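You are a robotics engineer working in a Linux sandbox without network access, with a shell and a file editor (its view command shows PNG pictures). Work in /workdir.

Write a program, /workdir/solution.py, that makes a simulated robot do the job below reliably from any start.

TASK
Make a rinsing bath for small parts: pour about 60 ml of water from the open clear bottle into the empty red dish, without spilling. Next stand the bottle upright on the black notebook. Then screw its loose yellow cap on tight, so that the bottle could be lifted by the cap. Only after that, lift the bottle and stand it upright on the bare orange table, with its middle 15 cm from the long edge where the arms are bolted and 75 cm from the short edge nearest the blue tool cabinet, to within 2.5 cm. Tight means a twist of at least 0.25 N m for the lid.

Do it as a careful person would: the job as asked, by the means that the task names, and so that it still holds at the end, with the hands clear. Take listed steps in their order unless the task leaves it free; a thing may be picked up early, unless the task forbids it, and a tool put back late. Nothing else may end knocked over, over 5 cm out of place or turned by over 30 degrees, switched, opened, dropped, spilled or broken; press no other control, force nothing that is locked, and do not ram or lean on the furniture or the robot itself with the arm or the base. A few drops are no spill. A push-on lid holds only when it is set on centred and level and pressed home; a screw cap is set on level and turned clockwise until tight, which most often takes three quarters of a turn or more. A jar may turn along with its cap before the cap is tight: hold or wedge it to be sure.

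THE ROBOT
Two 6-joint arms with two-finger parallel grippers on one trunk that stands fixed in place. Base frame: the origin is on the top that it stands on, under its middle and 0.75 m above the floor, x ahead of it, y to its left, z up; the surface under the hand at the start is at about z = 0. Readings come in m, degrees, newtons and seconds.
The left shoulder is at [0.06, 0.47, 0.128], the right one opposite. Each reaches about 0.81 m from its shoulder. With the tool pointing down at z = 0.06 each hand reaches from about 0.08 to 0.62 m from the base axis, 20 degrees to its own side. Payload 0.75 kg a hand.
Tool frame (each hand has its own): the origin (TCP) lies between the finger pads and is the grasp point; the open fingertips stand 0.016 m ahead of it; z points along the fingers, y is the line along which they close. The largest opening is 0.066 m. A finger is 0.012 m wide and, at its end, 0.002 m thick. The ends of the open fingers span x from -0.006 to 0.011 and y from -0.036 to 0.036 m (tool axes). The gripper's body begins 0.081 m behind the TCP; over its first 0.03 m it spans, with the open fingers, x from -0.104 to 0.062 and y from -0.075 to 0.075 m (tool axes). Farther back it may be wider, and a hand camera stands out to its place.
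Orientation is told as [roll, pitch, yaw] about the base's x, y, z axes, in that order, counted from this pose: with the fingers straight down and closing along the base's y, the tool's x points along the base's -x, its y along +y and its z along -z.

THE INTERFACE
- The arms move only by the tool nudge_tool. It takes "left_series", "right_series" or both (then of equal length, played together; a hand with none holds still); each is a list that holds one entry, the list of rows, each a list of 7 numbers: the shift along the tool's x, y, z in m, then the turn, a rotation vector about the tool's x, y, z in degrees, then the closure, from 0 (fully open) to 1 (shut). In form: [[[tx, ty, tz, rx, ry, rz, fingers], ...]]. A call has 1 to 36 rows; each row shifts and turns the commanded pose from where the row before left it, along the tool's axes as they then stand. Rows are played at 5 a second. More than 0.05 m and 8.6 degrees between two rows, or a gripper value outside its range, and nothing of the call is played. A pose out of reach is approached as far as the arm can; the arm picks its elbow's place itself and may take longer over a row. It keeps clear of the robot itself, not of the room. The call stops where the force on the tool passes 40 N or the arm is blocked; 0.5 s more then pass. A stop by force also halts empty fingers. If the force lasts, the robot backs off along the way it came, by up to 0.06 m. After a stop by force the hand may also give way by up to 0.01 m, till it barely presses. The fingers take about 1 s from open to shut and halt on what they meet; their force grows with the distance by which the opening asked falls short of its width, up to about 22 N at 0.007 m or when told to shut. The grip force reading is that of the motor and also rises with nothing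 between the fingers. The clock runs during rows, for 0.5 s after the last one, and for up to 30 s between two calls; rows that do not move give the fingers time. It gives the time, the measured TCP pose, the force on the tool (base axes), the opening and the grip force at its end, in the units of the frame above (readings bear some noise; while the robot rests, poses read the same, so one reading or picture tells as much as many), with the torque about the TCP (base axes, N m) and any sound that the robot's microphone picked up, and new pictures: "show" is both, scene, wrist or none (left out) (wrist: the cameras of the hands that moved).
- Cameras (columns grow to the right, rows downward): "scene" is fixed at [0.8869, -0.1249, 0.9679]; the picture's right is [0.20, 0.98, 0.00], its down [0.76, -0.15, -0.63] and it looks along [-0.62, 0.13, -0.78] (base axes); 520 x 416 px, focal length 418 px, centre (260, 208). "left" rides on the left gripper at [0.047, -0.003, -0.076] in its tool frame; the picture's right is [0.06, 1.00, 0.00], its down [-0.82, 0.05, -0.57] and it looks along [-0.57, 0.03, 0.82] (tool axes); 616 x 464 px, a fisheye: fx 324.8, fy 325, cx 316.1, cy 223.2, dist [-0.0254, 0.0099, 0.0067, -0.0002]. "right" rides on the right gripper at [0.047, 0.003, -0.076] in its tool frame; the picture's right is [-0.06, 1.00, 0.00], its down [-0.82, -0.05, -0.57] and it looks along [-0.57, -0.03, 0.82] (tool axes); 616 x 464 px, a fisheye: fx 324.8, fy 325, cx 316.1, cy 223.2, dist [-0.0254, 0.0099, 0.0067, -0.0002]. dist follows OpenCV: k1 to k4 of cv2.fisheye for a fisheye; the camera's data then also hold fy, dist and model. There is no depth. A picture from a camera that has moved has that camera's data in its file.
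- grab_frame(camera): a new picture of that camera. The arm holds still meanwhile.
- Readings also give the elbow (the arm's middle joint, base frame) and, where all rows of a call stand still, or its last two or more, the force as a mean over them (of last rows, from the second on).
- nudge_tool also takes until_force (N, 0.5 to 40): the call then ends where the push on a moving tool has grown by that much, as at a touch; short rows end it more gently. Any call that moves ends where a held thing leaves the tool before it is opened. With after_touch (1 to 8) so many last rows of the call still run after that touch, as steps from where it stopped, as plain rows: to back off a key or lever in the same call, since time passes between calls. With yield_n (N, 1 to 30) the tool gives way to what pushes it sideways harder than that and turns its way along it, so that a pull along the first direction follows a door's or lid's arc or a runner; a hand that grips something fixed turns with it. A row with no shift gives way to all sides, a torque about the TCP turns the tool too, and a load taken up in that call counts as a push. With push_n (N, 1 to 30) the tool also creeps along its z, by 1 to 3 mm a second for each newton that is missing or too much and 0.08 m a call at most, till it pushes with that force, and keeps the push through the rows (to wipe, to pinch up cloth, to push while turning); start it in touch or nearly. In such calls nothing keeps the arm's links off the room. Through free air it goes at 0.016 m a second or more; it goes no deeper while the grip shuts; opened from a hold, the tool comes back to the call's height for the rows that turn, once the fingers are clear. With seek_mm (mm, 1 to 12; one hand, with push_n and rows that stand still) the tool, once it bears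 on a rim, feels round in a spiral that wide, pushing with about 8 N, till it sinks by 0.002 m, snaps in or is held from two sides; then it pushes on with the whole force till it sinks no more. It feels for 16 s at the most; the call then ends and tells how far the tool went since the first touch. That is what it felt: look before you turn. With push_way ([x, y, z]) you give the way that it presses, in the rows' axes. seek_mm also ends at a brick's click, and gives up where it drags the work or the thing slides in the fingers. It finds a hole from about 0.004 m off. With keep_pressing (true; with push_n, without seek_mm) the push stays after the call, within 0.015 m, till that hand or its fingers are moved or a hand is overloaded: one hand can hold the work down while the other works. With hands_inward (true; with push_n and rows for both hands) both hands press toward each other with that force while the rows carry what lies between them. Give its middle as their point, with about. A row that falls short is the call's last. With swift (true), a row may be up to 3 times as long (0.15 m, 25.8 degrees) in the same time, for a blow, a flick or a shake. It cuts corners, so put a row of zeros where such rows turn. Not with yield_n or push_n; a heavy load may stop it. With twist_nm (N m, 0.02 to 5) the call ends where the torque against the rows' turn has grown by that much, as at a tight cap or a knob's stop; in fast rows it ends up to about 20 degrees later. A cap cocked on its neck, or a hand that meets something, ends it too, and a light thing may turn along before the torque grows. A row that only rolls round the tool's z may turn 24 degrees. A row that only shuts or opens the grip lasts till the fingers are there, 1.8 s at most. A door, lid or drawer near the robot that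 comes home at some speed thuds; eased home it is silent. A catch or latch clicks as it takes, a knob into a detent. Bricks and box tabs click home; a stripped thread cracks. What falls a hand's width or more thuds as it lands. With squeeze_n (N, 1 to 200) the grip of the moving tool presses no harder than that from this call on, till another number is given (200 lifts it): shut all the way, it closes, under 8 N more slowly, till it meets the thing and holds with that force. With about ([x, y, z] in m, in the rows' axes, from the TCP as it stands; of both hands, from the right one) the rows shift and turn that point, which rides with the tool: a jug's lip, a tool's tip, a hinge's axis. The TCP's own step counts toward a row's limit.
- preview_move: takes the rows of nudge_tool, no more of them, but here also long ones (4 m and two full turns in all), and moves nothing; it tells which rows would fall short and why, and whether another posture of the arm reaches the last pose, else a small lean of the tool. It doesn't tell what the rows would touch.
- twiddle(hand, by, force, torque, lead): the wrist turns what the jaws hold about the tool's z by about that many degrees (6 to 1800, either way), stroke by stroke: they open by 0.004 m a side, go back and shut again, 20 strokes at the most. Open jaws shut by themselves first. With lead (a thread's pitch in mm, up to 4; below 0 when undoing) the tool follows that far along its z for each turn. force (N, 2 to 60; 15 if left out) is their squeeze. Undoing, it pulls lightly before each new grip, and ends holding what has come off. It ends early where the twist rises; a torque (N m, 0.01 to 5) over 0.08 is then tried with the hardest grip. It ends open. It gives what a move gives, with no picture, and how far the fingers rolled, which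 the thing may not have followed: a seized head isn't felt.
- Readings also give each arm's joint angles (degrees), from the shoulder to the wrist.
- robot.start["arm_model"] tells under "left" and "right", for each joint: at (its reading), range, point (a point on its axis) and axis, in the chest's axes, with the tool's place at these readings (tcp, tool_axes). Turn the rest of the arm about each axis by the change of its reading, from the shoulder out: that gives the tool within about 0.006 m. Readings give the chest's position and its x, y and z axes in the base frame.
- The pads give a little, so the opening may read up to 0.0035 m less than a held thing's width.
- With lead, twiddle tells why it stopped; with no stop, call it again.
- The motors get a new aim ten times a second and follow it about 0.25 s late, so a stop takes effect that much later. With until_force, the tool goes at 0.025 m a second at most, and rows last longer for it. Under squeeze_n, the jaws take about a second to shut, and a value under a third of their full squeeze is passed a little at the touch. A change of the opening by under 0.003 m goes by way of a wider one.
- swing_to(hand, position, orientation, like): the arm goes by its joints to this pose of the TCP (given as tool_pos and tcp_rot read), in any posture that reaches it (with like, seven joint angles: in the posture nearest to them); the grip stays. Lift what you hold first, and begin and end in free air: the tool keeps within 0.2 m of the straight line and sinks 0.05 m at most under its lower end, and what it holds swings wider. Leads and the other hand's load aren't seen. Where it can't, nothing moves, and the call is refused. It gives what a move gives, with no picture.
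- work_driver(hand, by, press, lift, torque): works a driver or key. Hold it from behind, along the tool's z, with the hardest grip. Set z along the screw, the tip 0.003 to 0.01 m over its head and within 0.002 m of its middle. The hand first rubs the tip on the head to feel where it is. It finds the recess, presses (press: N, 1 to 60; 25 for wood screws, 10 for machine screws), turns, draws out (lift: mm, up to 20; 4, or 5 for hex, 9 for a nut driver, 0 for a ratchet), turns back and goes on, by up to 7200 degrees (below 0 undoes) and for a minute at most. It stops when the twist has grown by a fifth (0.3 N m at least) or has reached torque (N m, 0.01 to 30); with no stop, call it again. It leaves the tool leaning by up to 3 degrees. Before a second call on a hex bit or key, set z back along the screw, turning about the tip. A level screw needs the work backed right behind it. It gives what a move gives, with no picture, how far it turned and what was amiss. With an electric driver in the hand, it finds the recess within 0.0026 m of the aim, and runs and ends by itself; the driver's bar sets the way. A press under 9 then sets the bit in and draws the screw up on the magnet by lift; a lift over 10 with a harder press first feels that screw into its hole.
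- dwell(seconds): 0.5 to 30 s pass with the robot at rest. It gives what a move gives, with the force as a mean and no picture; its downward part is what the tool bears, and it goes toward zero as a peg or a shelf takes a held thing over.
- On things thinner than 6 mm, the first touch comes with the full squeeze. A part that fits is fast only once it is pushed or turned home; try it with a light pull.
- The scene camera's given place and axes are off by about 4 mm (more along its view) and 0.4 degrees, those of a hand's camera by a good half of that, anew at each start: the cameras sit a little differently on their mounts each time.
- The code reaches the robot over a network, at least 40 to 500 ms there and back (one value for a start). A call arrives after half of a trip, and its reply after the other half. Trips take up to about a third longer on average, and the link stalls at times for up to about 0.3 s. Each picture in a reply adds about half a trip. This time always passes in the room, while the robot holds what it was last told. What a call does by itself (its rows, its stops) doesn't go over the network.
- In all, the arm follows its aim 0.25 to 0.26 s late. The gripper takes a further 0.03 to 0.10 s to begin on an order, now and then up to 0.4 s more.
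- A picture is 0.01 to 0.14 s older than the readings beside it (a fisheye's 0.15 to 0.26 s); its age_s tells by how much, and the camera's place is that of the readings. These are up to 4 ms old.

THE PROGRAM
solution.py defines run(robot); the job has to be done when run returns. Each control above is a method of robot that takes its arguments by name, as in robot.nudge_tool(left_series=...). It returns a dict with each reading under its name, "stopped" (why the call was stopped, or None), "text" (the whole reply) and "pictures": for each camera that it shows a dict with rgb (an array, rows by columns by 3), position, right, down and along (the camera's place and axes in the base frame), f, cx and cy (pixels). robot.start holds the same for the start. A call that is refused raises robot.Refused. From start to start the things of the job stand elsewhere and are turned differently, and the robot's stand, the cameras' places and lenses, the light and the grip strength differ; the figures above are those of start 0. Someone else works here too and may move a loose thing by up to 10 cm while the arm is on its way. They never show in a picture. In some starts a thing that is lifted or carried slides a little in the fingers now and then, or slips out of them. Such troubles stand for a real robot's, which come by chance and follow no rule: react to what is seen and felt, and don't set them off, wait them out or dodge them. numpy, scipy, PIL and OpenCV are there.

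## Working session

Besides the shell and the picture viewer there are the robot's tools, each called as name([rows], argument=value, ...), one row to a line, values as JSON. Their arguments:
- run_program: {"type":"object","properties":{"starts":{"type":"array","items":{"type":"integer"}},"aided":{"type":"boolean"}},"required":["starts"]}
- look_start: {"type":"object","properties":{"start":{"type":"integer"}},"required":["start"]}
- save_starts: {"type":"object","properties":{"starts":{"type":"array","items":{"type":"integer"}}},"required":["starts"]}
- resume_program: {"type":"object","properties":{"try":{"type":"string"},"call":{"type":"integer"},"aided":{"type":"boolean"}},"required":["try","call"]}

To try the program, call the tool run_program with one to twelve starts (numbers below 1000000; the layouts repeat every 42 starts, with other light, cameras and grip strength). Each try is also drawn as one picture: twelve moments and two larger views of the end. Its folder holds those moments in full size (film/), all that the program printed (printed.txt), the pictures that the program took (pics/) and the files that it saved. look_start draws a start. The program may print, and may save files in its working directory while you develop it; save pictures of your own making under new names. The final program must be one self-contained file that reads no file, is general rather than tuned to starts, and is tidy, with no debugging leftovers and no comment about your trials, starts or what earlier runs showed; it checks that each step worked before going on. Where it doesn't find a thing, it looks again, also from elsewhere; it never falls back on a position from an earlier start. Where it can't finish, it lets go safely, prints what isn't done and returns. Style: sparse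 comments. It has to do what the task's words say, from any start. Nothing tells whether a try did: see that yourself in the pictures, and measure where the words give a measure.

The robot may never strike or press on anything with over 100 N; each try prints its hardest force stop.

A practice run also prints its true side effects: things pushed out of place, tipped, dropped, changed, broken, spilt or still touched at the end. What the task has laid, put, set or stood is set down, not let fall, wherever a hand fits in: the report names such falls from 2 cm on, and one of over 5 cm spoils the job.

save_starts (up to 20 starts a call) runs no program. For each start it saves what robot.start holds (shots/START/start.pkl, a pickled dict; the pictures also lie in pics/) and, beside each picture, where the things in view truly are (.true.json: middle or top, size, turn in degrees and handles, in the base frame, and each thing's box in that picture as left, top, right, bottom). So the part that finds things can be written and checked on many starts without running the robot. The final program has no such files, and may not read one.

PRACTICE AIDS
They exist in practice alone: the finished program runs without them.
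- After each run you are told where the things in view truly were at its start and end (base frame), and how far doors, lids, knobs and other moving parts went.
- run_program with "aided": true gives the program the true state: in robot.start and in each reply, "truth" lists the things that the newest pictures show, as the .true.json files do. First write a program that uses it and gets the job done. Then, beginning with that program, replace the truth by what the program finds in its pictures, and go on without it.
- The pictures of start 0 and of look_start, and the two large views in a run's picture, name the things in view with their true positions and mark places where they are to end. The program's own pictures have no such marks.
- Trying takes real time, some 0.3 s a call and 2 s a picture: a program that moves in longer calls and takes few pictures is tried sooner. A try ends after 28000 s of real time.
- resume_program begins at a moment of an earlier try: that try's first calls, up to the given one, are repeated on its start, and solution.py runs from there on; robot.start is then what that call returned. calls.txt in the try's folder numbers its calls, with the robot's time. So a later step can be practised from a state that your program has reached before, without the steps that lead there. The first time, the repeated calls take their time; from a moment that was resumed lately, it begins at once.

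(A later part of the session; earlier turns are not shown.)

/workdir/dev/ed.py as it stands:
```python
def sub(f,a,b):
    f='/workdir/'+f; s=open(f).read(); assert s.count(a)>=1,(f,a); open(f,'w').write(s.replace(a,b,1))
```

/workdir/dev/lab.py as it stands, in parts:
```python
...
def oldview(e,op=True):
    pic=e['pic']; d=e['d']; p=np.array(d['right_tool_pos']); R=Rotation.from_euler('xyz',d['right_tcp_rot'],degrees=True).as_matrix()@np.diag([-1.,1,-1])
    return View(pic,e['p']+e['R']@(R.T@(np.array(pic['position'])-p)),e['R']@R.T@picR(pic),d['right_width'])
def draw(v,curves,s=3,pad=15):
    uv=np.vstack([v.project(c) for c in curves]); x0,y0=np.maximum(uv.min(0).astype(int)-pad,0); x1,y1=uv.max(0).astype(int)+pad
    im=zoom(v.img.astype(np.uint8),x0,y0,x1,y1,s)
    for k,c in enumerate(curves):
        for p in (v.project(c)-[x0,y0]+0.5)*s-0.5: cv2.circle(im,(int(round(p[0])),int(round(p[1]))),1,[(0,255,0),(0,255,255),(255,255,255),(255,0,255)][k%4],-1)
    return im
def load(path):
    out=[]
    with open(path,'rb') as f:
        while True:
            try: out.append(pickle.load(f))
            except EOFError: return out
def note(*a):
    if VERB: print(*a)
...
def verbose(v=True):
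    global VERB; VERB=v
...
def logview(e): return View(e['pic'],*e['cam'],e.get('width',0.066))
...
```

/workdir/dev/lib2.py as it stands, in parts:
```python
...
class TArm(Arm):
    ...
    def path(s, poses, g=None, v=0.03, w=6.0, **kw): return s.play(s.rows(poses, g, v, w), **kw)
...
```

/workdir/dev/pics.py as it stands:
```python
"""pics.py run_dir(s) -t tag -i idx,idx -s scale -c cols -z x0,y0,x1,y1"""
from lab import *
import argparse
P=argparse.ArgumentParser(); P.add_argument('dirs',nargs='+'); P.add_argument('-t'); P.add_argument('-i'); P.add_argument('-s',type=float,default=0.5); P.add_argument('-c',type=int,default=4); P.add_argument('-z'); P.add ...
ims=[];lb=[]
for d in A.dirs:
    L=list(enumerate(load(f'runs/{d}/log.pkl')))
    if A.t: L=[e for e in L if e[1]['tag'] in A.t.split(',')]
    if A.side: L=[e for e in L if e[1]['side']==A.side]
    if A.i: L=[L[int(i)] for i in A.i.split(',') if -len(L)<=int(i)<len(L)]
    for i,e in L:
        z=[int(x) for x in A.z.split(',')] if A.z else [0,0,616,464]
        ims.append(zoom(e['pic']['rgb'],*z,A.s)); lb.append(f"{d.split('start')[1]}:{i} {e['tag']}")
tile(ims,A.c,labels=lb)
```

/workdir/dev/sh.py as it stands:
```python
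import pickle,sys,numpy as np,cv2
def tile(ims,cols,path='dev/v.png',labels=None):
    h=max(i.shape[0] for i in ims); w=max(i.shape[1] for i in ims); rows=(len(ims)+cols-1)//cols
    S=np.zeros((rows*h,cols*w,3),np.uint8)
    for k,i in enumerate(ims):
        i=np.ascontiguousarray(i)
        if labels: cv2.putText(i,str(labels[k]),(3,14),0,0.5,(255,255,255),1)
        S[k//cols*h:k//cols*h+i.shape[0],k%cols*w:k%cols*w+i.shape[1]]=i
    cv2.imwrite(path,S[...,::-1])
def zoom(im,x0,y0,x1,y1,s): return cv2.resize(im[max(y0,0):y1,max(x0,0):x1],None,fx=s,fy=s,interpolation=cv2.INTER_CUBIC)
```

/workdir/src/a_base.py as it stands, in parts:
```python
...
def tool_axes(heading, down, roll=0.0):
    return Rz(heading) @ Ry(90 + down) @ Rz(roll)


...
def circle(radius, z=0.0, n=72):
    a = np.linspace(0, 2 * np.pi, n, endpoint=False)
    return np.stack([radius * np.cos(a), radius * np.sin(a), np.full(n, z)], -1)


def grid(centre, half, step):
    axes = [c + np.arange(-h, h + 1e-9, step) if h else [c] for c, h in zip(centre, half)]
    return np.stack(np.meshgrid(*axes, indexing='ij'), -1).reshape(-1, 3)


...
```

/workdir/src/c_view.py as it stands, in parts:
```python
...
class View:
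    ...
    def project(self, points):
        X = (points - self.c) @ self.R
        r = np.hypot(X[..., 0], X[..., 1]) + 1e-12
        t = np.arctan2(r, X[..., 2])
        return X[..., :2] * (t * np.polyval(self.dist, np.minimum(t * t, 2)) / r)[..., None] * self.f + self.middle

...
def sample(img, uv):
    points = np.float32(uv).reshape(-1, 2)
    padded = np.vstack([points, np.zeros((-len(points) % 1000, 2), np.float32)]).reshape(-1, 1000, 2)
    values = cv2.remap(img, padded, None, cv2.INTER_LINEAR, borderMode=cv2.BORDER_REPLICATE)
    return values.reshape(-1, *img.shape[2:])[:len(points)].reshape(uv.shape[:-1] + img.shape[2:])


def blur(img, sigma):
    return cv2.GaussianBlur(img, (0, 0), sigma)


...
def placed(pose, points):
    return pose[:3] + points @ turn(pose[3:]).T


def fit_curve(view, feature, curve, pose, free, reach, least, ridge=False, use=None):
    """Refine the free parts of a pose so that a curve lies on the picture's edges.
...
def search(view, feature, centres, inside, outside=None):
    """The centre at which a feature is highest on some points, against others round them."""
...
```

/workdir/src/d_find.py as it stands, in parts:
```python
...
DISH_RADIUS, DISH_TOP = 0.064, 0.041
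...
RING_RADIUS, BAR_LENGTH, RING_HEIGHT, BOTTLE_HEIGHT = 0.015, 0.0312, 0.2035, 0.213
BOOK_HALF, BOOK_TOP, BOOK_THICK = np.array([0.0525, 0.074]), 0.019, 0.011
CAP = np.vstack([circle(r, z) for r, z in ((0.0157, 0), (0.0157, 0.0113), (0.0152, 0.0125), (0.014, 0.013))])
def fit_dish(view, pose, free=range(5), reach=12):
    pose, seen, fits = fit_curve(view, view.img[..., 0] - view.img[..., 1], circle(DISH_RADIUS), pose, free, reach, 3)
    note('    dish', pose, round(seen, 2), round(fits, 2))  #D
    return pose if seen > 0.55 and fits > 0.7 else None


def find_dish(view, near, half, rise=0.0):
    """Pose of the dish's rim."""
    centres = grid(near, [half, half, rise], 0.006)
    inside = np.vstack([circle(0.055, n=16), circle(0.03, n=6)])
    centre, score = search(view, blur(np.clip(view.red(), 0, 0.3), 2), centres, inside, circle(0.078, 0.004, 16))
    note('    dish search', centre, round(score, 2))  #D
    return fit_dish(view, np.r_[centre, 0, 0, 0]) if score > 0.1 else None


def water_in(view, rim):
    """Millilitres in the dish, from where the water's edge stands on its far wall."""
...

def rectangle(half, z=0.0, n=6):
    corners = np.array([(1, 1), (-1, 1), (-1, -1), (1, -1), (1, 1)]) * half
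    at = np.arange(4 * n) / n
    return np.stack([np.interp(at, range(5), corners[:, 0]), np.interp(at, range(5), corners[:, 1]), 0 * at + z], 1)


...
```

run_program(starts=[0,5], aided=true)

```text
start 0: the program ran to its end; ended at 99 s after 47 calls; force stops 0; side effects: water tipped; water is still touched; picture: runs/023_start0/film.png
truly, at the start (base frame, m): water bottle middle [0.052, -0.217, 0.107], turned 144.0 degrees; red parts dish middle [0.252, -0.325, 0.023], turned -112.0 degrees; notebook middle [0.454, -0.299, 0.013], turned 166.0 degrees; table front strip top [0.04, 0.15, 0.0], turned -90.0 degrees; front port wheel middle [0.455, 0.376, 0.144], turned to -0.0 degrees (shut 0.0, open 360.0); mouse cord middle [0.387, 0.45, 0.006]; mouse scroll wheel middle [0.365, 0.244, 0.025], turned to 0.0 degrees (shut 0.0, open 360.0); rear port wheel middle [0.404, -0.09, 0.178], turned to -0.0 degrees (shut 0.0, open 360.0); lid middle [0.08, -0.3, 0.007], turned -90.0 degrees; pendant reverse key middle [0.306, 0.741, 0.033], slid to -0.0 (shut 0.0, open 0.002); pliers middle [0.29, -0.678, 0.008], turned -10.0 degrees; computer mouse middle [0.357, 0.213, 0.019], turned -106.0 degrees; small cutting mat middle [0.49, -0.276, 0.005], turned -89.0 degrees; pendant power knob middle [0.258, 0.764, 0.037], turned to 0.0 degrees (shut 0.0, open 90.0); pendant spin key middle [0.302, 0.77, 0.033], slid to -0.0 (shut 0.0, open 0.002); deck screw middle [0.609, 0.173, 0.347], turned -90.0 degrees
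truly, at the end (base frame, m): water bottle middle [0.297, -0.436, 0.117], turned 138.0 degrees; red parts dish middle [0.252, -0.325, 0.023], turned -112.0 degrees; notebook middle [0.454, -0.299, 0.013], turned 166.0 degrees; table front strip top [0.04, 0.15, 0.0], turned -90.0 degrees; lid middle [0.08, -0.3, 0.007], turned -90.0 degrees; rear port wheel middle [0.404, -0.09, 0.178], turned to -0.0 degrees (shut 0.0, open 360.0); pliers middle [0.29, -0.678, 0.008], turned -10.0 degrees; small cutting mat middle [0.49, -0.276, 0.005], turned -89.0 degrees; marker pen middle [0.27, -0.755, 0.009], turned -6.0 degrees; battery pack middle [0.47, -0.77, 0.024], turned -80.0 degrees; large cutting mat middle [0.625, -0.259, 0.002], turned -89.0 degrees; insulating tape middle [0.25, -0.83, 0.01], turned -90.0 degrees; red wire spool middle [0.617, -0.097, 0.046], turned -90.0 degrees; computer mouse middle [0.357, 0.213, 0.019], turned -106.0 degrees
truly, parts that move: front port wheel turns from 0 (shut) to 360 (open) degrees: -0 at the start, -0 to -0 on the way, -0 at the end; mouse scroll wheel turns from 0 (shut) to 360 (open) degrees: 0 at the start, 0 to 0 on the way, 0 at the end; rear port wheel turns from 0 (shut) to 360 (open) degrees: -0 at the start, -0 to -0 on the way, -0 at the end; pendant reverse key slides from 0 (shut) to 2 (open) mm: -0 at the start, -0 to -0 on the way, -0 at the end; pendant power knob turns from 0 (shut) to 90 (open) degrees: 0 at the start, 0 to 0 on the way, 0 at the end; pendant spin key slides from 0 (shut) to 2 (open) mm: -0 at the start, -0 to -0 on the way, -0 at the end; pendant forward key slides from 0 (shut) to 2 (open) mm: -0 at the start, -0 to -0 on the way, -0 at the end
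FAILED ['pour'] the dish is not to be seen from the left hand

start 5: the program ran to its end; ended at 84 s after 41 calls; force stops 1, the hardest at 42 N; side effects: spare dish was pushed out of place; water is still touched; picture: runs/023_start5/film.png
truly, at the start (base frame, m): water bottle middle [0.119, -0.184, 0.107], turned -64.0 degrees; red parts dish middle [0.274, -0.418, 0.023], turned 15.0 degrees; notebook middle [0.461, -0.253, 0.013], turned -130.0 degrees; table front strip top [0.04, 0.15, 0.0], turned -90.0 degrees; front port wheel middle [0.455, 0.376, 0.144], turned to -0.0 degrees (shut 0.0, open 360.0); mouse cord middle [0.387, 0.45, 0.006]; pliers middle [0.289, -0.678, 0.008], turned -10.0 degrees; mouse scroll wheel middle [0.365, 0.244, 0.025], turned to 0.0 degrees (shut 0.0, open 360.0); pendant reverse key middle [0.306, 0.741, 0.033], slid to -0.0 (shut 0.0, open 0.002); small cutting mat middle [0.49, -0.276, 0.005], turned -89.0 degrees; computer mouse middle [0.357, 0.213, 0.019], turned -106.0 degrees; pendant power knob middle [0.259, 0.764, 0.037], turned to 0.0 degrees (shut 0.0, open 90.0); rear port wheel middle [0.404, -0.09, 0.178], turned to -0.0 degrees (shut 0.0, open 360.0); pendant spin key middle [0.302, 0.77, 0.033], slid to -0.0 (shut 0.0, open 0.002); marker pen middle [0.27, -0.755, 0.009], turned -6.0 degrees; radio pendant middle [0.327, 0.774, 0.015], turned -82.0 degrees
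truly, at the end (base frame, m): water bottle middle [0.273, -0.538, 0.116], turned -76.0 degrees; red parts dish middle [0.27, -0.529, 0.022], turned 27.0 degrees; notebook middle [0.461, -0.253, 0.013], turned -130.0 degrees; table front strip top [0.04, 0.15, 0.0], turned -90.0 degrees; pliers middle [0.289, -0.678, 0.008], turned -10.0 degrees; front port wheel middle [0.455, 0.376, 0.144], turned to -0.0 degrees (shut 0.0, open 360.0); insulating tape middle [0.25, -0.83, 0.01], turned -90.0 degrees; lid middle [0.08, -0.3, 0.007], turned -90.0 degrees; mouse cord middle [0.387, 0.45, 0.006]; small cutting mat middle [0.49, -0.276, 0.005], turned -89.0 degrees; mouse scroll wheel middle [0.365, 0.244, 0.025], turned to 0.0 degrees (shut 0.0, open 360.0); pendant reverse key middle [0.306, 0.741, 0.033], slid to -0.0 (shut 0.0, open 0.002); short cross screwdriver middle [0.696, -0.527, 0.017], turned -3.0 degrees; medium flat screwdriver middle [0.709, -0.557, 0.017], turned -3.0 degrees; computer mouse middle [0.357, 0.213, 0.019], turned -106.0 degrees; pendant power knob middle [0.259, 0.764, 0.037], turned to 0.0 degrees (shut 0.0, open 90.0)
truly, parts that move: front port wheel turns from 0 (shut) to 360 (open) degrees: -0 at the start, -0 to -0 on the way, -0 at the end; mouse scroll wheel turns from 0 (shut) to 360 (open) degrees: 0 at the start, 0 to 0 on the way, 0 at the end; pendant reverse key slides from 0 (shut) to 2 (open) mm: -0 at the start, -0 to -0 on the way, -0 at the end; pendant power knob turns from 0 (shut) to 90 (open) degrees: 0 at the start, 0 to 0 on the way, 0 at the end; rear port wheel turns from 0 (shut) to 360 (open) degrees: -0 at the start, -0 to -0 on the way, -0 at the end; pendant spin key slides from 0 (shut) to 2 (open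) mm: -0 at the start, -0 to -0 on the way, -0 at the end; pendant forward key slides from 0 (shut) to 2 (open) mm: -0 at the start, -0 to -0 on the way, -0 at the end
FAILED ['pour'] the arm was stopped on its way
```

```bash
cd /workdir && for n in 0 5; do sed -n '/== take bottle/,$p' runs/023_start$n/notes.txt | sed "s/ ('lid.*//; s/  */ /g" | cut -c1-210 ; done; python dev/pics.py 023_start0 023_start5 -t "take bottle,pour" -c 4 -s 0.55
```

```text
== take bottle
 . 17 r t 52.0 p [ 0.1142 -0.2887 0.2884] e [-1.2 -0.2 1.6] [ 1. 0.1 -0.3] q [ 18.5 -33.4 127.4 55.3 107.5 -105.4] F [9.7, 1.2, 4.0] Tz 0.3 w 0.0659 0.1 
 . 5 r t 54.2 p [ 0.0987 -0.274 0.2281] e [ 0.5 -0.4 -0.1] [ 0.4 0.9 -0.2] q [ 18.4 -27.4 145. 63.5 101.5 -123.5] F [0.9, -2.7, 6.5] Tz 0.3 w 0.0659 0.1 
 . 1 r t 55.4 p [ 0.0996 -0.2742 0.2275] e [-0.4 -0.3 0.5] [0.2 0.4 0.1] q [ 18. -27. 145.2 63.7 101.6 -123.8] F [-1.5, 2.6, 4.2] Tz -0.25 w 0.0659 0.1 
 pic 11 right ('bottle', [0.052, -0.217, 0.107], 144.0, 0)
 ring side [ 0.0458 -0.2172 0.201 ] [-1.7515 -0.8065 -2.482 ] [10.3 6.7]
 . 6 r t 58.2 p [ 0.048 -0.2157 0.2228] e [-3.4 -0.2 5.2] [ 1. -0.6 -0.1] q [ 43.5 -29.4 147.9 76.2 81. -115.2] F [10.3, 5.1, -0.2] Tz 0.39 w 0.0659 0.0 
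 . 1 r t 59.5 p [ 0.0443 -0.2158 0.2274] e [ 0.3 -0.2 0.6] [ 0. -0. 0.2] q [ 44.3 -31. 148.1 77. 80.2 -114.8] F [7.0, 8.1, 0.5] Tz -0.09 w 0.0659 0.1 
 pic 12 right ('bottle', [0.052, -0.217, 0.107], 144.0, 0)
 ring side [ 0.0456 -0.2181 0.2018] [-2.3033 0.6409 -1.7325] [9. 7.7]
 . 10 r t 63.2 p [ 0.0434 -0.2176 0.1549] e [ 1.5 0.3 -4.9] [-0.9 0.7 0.4] q [ 44. -18.4 157.1 80.9 76. -137.6] F [1.6, -0.3, 6.6] Tz 0.33 w 0.0659 0.1 
 . 1 r t 64.4 p [ 0.0438 -0.2181 0.1487] e [1.1 0.8 1.3] [ 0.2 -0.2 0.2] q [ 43.8 -16.6 157.2 80.6 76. -138. ] F [-4.4, -4.3, 2.8] Tz 0.1 w 0.0659 0.0 
 . 1 r t 65.5 p [ 0.0456 -0.2171 0.1479] e [-0.7 -0.2 2.1] [ 0.3 -0.2 0.2] q [ 43.7 -16. 156.9 80.5 75.9 -138.2] F [-9.2, -4.3, 1.6] Tz -0.21 w 0.0659 0.0 
 . 9 r t 68.3 p [ 0.0476 -0.215 0.1015] e [-2.8 -2.3 -1.5] [-0.2 0.3 0. ] q [ 43.7 -1.8 158.9 84.2 73.9 -155.5] F [3.3, -0.3, 6.6] Tz 0.26 w 0.0659 0.0 
 . 1 r t 69.4 p [ 0.0461 -0.2166 0.0995] e [-1.3 -0.7 0.5] [ 0. -0.1 -0. ] q [ 43.6 -1.3 159.3 84.2 73.9 -156. ] F [0.7, 2.4, 6.8] Tz -0.03 w 0.0659 0.1 
 . 1 r t 71.3 p [ 0.0461 -0.2169 0.0993] e [-1.2 -0.4 0.7] [ 0.1 0. -0. ] q [ 43.6 -1.4 159.4 84.2 73.8 -155.9] F [0.0, 4.2, 4.5] Tz -0.02 w 0.0593 21.4 
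 pic 13 right ('bottle', [0.053, -0.217, 0.107], 143.0, 0)
 . 8 r t 74.7 p [ 0.0451 -0.2177 0.1682] e [-0.2 0.4 11.8] [ 1.9 -0.9 0. ] q [ 43.8 -21. 154.7 78.2 77.2 -129.3] F [-1.3, 3.4, -13.9] Tz -0.42 w 0.0593 21.8 
 pic 14 right ('bottle', [0.052, -0.217, 0.176], 143.0, 2)
== pour
 . 24 r t 81.2 p [ 0.2909 -0.4397 0.1701] e [ 2.9 -1.7 4.5] [-1.4 -0.8 -0.1] q [ -23.4 3. 119.1 38.7 104.9 -141.5] F [-9.2, 6.9, -4.7] Tz -0.32 w 0.0593 21.3 
 . 10 r t 84.2 p [ 0.2937 -0.4407 0.1406] e [ 0.2 -0.6 8.1] [-1.7 -2.4 -0.3] q [ -13.4 -8.1 122.7 24.4 85.7 -131.6] F [12.3, -4.0, -3.3] Tz 0.16 w 0.0593 21.3 
 . 8 r t 86.7 p [ 0.2904 -0.4402 0.1066] e [ 3.4 -1.2 8.8] [-1. -3. -0.2] q [ 1. -14.9 130.5 7.9 68.1 -114.6] F [13.7, -0.6, -3.1] Tz 0.03 w 0.0593 22.1 
 . 1 r t 87.9 p [ 0.2927 -0.4405 0.1145] e [ 1.2 -0.8 0.9] [ 0.3 -0. -0.3] q [ 1.9 -17.2 130.7 6.6 67.2 -113.2] F [11.8, -1.8, -2.6] Tz 0.01 w 0.0593 21.5 
 . 1 r t 89.1 p [ 0.2928 -0.4419 0.1143] e [1.1 0.5 1.1] [ 0.3 -0. -0.1] q [ 1.6 -17.2 130.7 6.5 67.1 -113.3] F [7.7, 1.6, -4.4] Tz 0.06 w 0.0593 22.2 
 pic 15 right ('bottle', [0.297, -0.436, 0.116], 139.0, 68)
 . 30 l t 96.8 p [ 0.204 -0.1906 0.1297] e [-0.4 -3.1 10.8] [-1.8 0.3 0. ] q [-79.2 44.7 47.8 6.5 49.5 -9.2] F [-4.0, 24.2, -2.0] Tz 0.04 w 0.0658 0.0 
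 pic 16 left ('bottle', [0.297, -0.436, 0.117], 138.0, 68)
 dish search [ 0.2286 -0.3021 0.059 ] 0.27
 dish [ 0.2312 -0.3124 0.0548 -3.3342 -4.9219 0. ] 0.86 0.61
 pic 17 right ('bottle', [0.297, -0.436, 0.117], 138.0, 68)
== take bottle
 . 16 r t 50.4 p [ 0.171 -0.2762 0.2869] e [-1.5 0.5 3.1] [ 1.1 -0.2 -0.3] q [ 12.4 -30.6 126.3 58.6 100.6 -102.4] F [9.4, 1.3, 4.9] Tz 0.27 w 0.0658 0.0 
 . 5 r t 52.3 p [ 0.1604 -0.2597 0.2289] e [-0.1 1.8 -0.9] [ 0.9 1.3 -0.3] q [ 12. -24.6 143. 69.6 95.4 -122.4] F [2.0, -2.6, 5.7] Tz 0.3 w 0.0658 0.0 
 . 1 r t 53.4 p [ 0.1609 -0.2574 0.2277] e [-0.6 -0.5 0.3] [-0.3 -0.1 0.2] q [ 12.1 -23.7 143.8 71.1 95.4 -123.1] F [1.9, -1.8, 5.5] Tz 0.19 w 0.0658 0.1 
 pic 11 right ('bottle', [0.119, -0.184, 0.107], -64.0, 0)
 ring side [ 0.1236 -0.1861 0.203 ] [ 0.7402 -0.2656 -0.4919] [9.9 8.8]
 . 6 r t 56.0 p [ 0.1237 -0.1878 0.2208] e [0.2 1.1 7.2] [ 0.6 -0.5 0.3] q [ 36.1 -24.3 145.3 82.4 74.8 -117.9] F [1.5, -0.9, -0.2] Tz 0.33 w 0.0658 0.1 
 . 1 r t 57.2 p [ 0.1243 -0.1861 0.2246] e [-0.4 -0.6 3.4] [ 0.4 -0.8 0.2] q [ 36.3 -24.2 144.6 82.5 75.1 -117.3] F [-2.9, -0.4, -6.1] Tz -0.39 w 0.0658 0.1 
 . 1 r t 58.3 p [ 0.1233 -0.186 0.2265] e [ 0.6 -0.7 1.5] [ 0.2 -0.5 0. ] q [ 36.5 -24.5 144.5 82.5 75.1 -117.2] F [3.1, -1.1, -7.6] Tz 0.21 w 0.0658 0.1 
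 pic 12 right ('bottle', [0.119, -0.184, 0.107], -64.0, 0)
 ring side [ 0.1242 -0.1868 0.204 ] [-0.2178 -0.2771 0.4931] [9. 8.8]
 . 10 r t 61.7 p [ 0.1265 -0.1843 0.1577] e [-2.3 -2.4 -7.7] [-1.1 1.2 -0.2] q [ 36.3 -12. 151.4 88.5 73.1 -139.4] F [2.5, -0.9, 6.7] Tz 0.3 w 0.0658 0.1 
 . 1 r t 62.9 p [ 0.1245 -0.1868 0.1492] e [-0.3 0.1 0.8] [-0. -0.1 0.2] q [ 36.1 -10.9 152.5 88.8 72.9 -140. ] F [2.1, 0.9, 6.1] Tz 0.19 w 0.0658 0.1 
 . 9 r t 65.6 p [ 0.1263 -0.1859 0.0989] e [-2.1 -0.8 1.1] [ 0.2 -0.1 0.4] q [ 36.1 2.4 154.6 93.6 72.6 -155.9] F [1.8, 3.7, 7.0] Tz 0.0 w 0.0658 0.1 
 . 1 r t 67.4 p [ 0.1262 -0.1859 0.0987] e [-2. -0.8 1.3] [ 0.2 -0.2 0.5] q [ 36.1 2.5 154.7 93.8 72.7 -156.1] F [-0.8, -1.1, 5.9] Tz 0.06 w 0.0594 23.4 
 pic 13 right ('bottle', [0.121, -0.183, 0.107], -63.0, 0)
 . 8 r t 70.9 p [ 0.1231 -0.1889 0.1684] e [ 1. 2.2 11.6] [ 1.6 -1.4 0.3] q [ 36. -15.8 150.8 85.7 73.1 -131. ] F [-2.3, -0.1, -11.7] Tz -0.35 w 0.0596 23.3 
 pic 14 right ('bottle', [0.116, -0.186, 0.138], -55.0, 3)
== pour
 . 28 r t 77.9 p [ 0.2708 -0.5442 0.1727] e [ 0.7 -4.2 1.9] [-1.3 0. 0.5] q [ -50.8 1.6 120.7 39.2 107.7 -144.1] F [-7.0, 10.6, -5.1] Tz -0.32 w 0.0597 22.7 
 . 10 r t 80.8 p [ 0.2722 -0.5452 0.1476] e [-0.7 -3.2 1.1] [-2.4 -0.5 0.5] q [ -41. -10.7 124.3 25.8 88.9 -134. ] F [6.4, -7.6, 7.1] Tz 0.07 w 0.0597 23.6 
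 . 8 r t 83.3 p [ 0.2746 -0.5386 0.1317] e [ -3.1 -9.8 -16.2] [-6.6 1.8 1.2] q [ -29.1 -19.2 130.3 14.7 74.6 -120.5] F [-5.7, 4.5, -1.5] Tz -0.07 w 0.0603 23.5 stopped in row 8 (right hand): the force on the to
 pic 15 right ('bottle', [0.273, -0.538, 0.116], -76.0, 9)
```

View /workdir/dev/v.png

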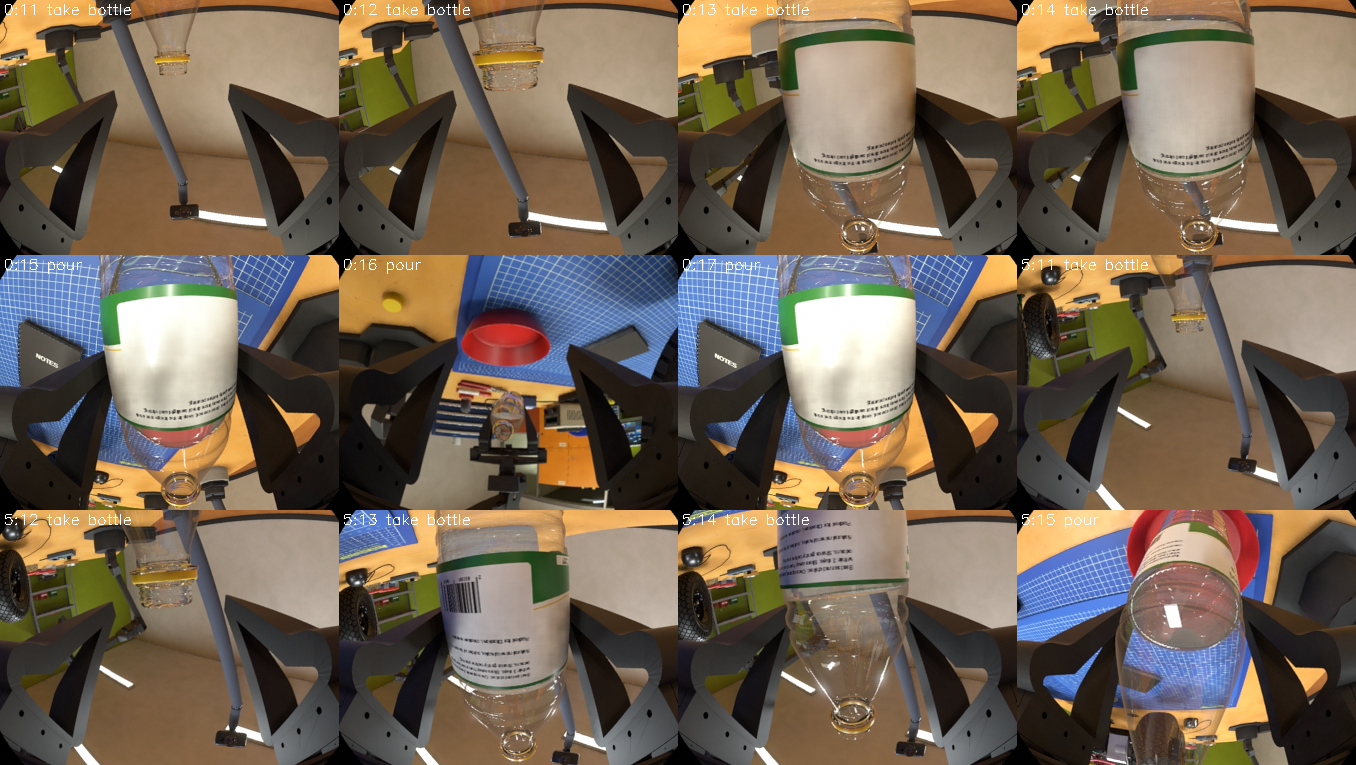

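```bash
cd /workdir && cat > dev/e9.py <<'E'
from lab import *
verbose(); ims=[]
L=load('runs/023_start0/log.pkl'); v=logview(L[16])
p,a,b=fit_curve(v,v.img[...,0]-v.img[...,1],circle(0.064),np.r_[0.2286,-0.3021,0.059,0,0,0],range(5),12,3); print(p,a,b)
ims.append(draw(v,[placed(p,circle(0.064))],4))
M=load('runs/023_start5/log.pkl')
z=np.arange(0.03,0.16,0.00025); an=np.radians(180+np.linspace(-60,60,121))
for e in (L[13],L[14],L[15],M[13],M[14]):
    v=logview(e); P=np.stack([0.031*np.cos(an)+0*z[:,None],0.031*np.sin(an)+0*z[:,None],z[:,None]-0.1+0*an],-1)
    U=sample(v.img,v.project(e['p']+P@tool_axes(0,15)@e['R'].T))
    r,g,b=np.moveaxis(U+5,-1,0); F=np.percentile((g-np.maximum(r,b))/(r+g+b),25,axis=1)
    k=np.flatnonzero(np.diff(F>0.02)); print(z[k].round(4), F.max().round(2))
    ims.append(np.uint8(cv2.resize(U,None,fx=1.4,fy=0.8))[::-1])
ims=[ims[0],np.hstack(ims[1:])]
tile(ims,1)
E
python dev/e9.py
```

```text
[ 0.2312 -0.3125  0.0548 -3.3487 -4.9286  0.    ] 0.8611111111111112 0.6129032258064516
[0.0645 0.0675] 0.08
[0.0645 0.0678] 0.08
[0.0643 0.0683 0.115  0.1155] 0.13
[0.0678 0.0713] 0.07
[0.0768 0.078 ] 0.13
```

View /workdir/dev/v.png

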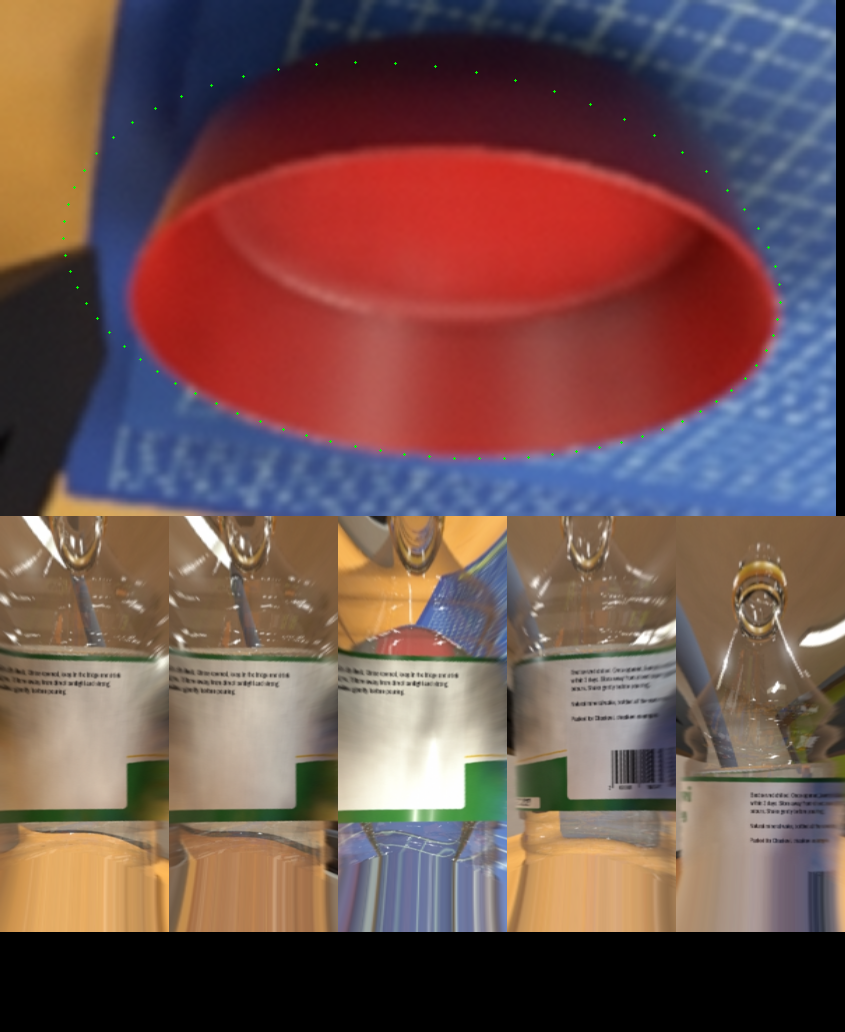

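```bash
cd /workdir && python - <<'E'
import sys,re; sys.path.insert(0,'dev')
from ed import sub
f='src/d_find.py'
sub(f,'''    return fit_dish(view, np.r_[centre, 0, 0, 0]) if score > 0.1 else None
''','''    if score < 0.1:
        return None
    centre, _ = search(view, blur(view.img[..., 0] - view.img[..., 1], 1.5), grid(centre, [0.03, 0.03, rise], 0.003),
                       circle(DISH_RADIUS - 0.004, n=24), circle(DISH_RADIUS + 0.005, n=24))
    return fit_dish(view, np.r_[centre, 0, 0, 0], reach=8)
''')
sub(f,'def rectangle(half','''def label_drop(view, foot, axes):
    """How far below its expected place the label of a held bottle is, by the green lines round its ends."""
    z, angles = np.arange(0.04, 0.14, 0.00025)[:, None], np.radians(np.linspace(135, 225, 46))
    side = np.stack([0.031 * np.cos(angles) + 0 * z, 0.031 * np.sin(angles) + 0 * z, z + 0 * angles], -1)
    uv = view.project(foot + side @ axes.T)
    r, g, b = np.moveaxis(sample(view.img, uv) + 5, -1, 0)
    green = np.percentile(np.log(g / np.maximum(r, b)) * (uv[..., 1] > 0), 35, axis=1)
    line = np.clip(gaussian_filter1d(green, 3) - gaussian_filter1d(green, 16), -0.05, 0.05)
    drops = np.arange(-0.012, 0.056, 0.00025)
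    band, thin = (np.interp(height - drops, z[:, 0], line, 0, 0) for height in LABEL_LINES)
    score = gaussian_filter1d(band + 1.5 * thin, 3)
    note('    label', np.round(drops[np.argmax(score)] * 1000, 1), score.max().round(3))  #D
    return drops[np.argmax(score)] if score.max() > 0.025 else None


def rectangle(half''')
sub(f,"BOOK_HALF, BOOK_TOP,","LABEL_LINES = 0.0662, 0.1152\nBOOK_HALF, BOOK_TOP,")
E
cat > dev/e9.py <<'E'
from lab import *
verbose(); ims=[]
L=load('runs/023_start0/log.pkl'); v=logview(L[16]); p=find_dish(v,np.array([0.245,-0.325,0.041]),0.14,0.03); print(water_in(v,p))
M=load('runs/023_start5/log.pkl')
for e in (L[13],L[14],L[15],M[13],M[14],M[15]):
    A=e['R']@tool_axes(0,15).T; label_drop(logview(e),e['p']-A[:,2]*0.1,A)
for e in pickle.load(open('runs/010_start0/log.pkl','rb'))[2:48:3]:
    if e['cam']=='right': A=e['R']@tool_axes(0,15).T; label_drop(oldview(e),e['p']-A[:,2]*0.1,A)
E
python dev/e9.py
```

```text
    dish search [ 0.231 -0.303  0.059] 0.27
    dish [ 0.2449 -0.334   0.049  -1.7401 -0.377   0.    ] 0.9 1.0
    water [-33.03] [1.89]
0.0
    label -0.2 0.121
    label -0.2 0.122
    label 0.5 0.12
    label -2.0 0.088
    label 37.5 0.07
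    label 19.0 0.124
    label 3.3 0.12
    label 3.3 0.115
    label 3.0 0.117
    label 2.8 0.12
    label 3.3 0.117
    label 3.5 0.118
    label 3.3 0.119
    label 3.8 0.117
    label 3.3 0.121
    label 3.5 0.116
    label 3.5 0.118
    label 3.5 0.119
    label 3.5 0.12
    label 3.5 0.12
    label 3.8 0.119
    label 3.3 0.103
```

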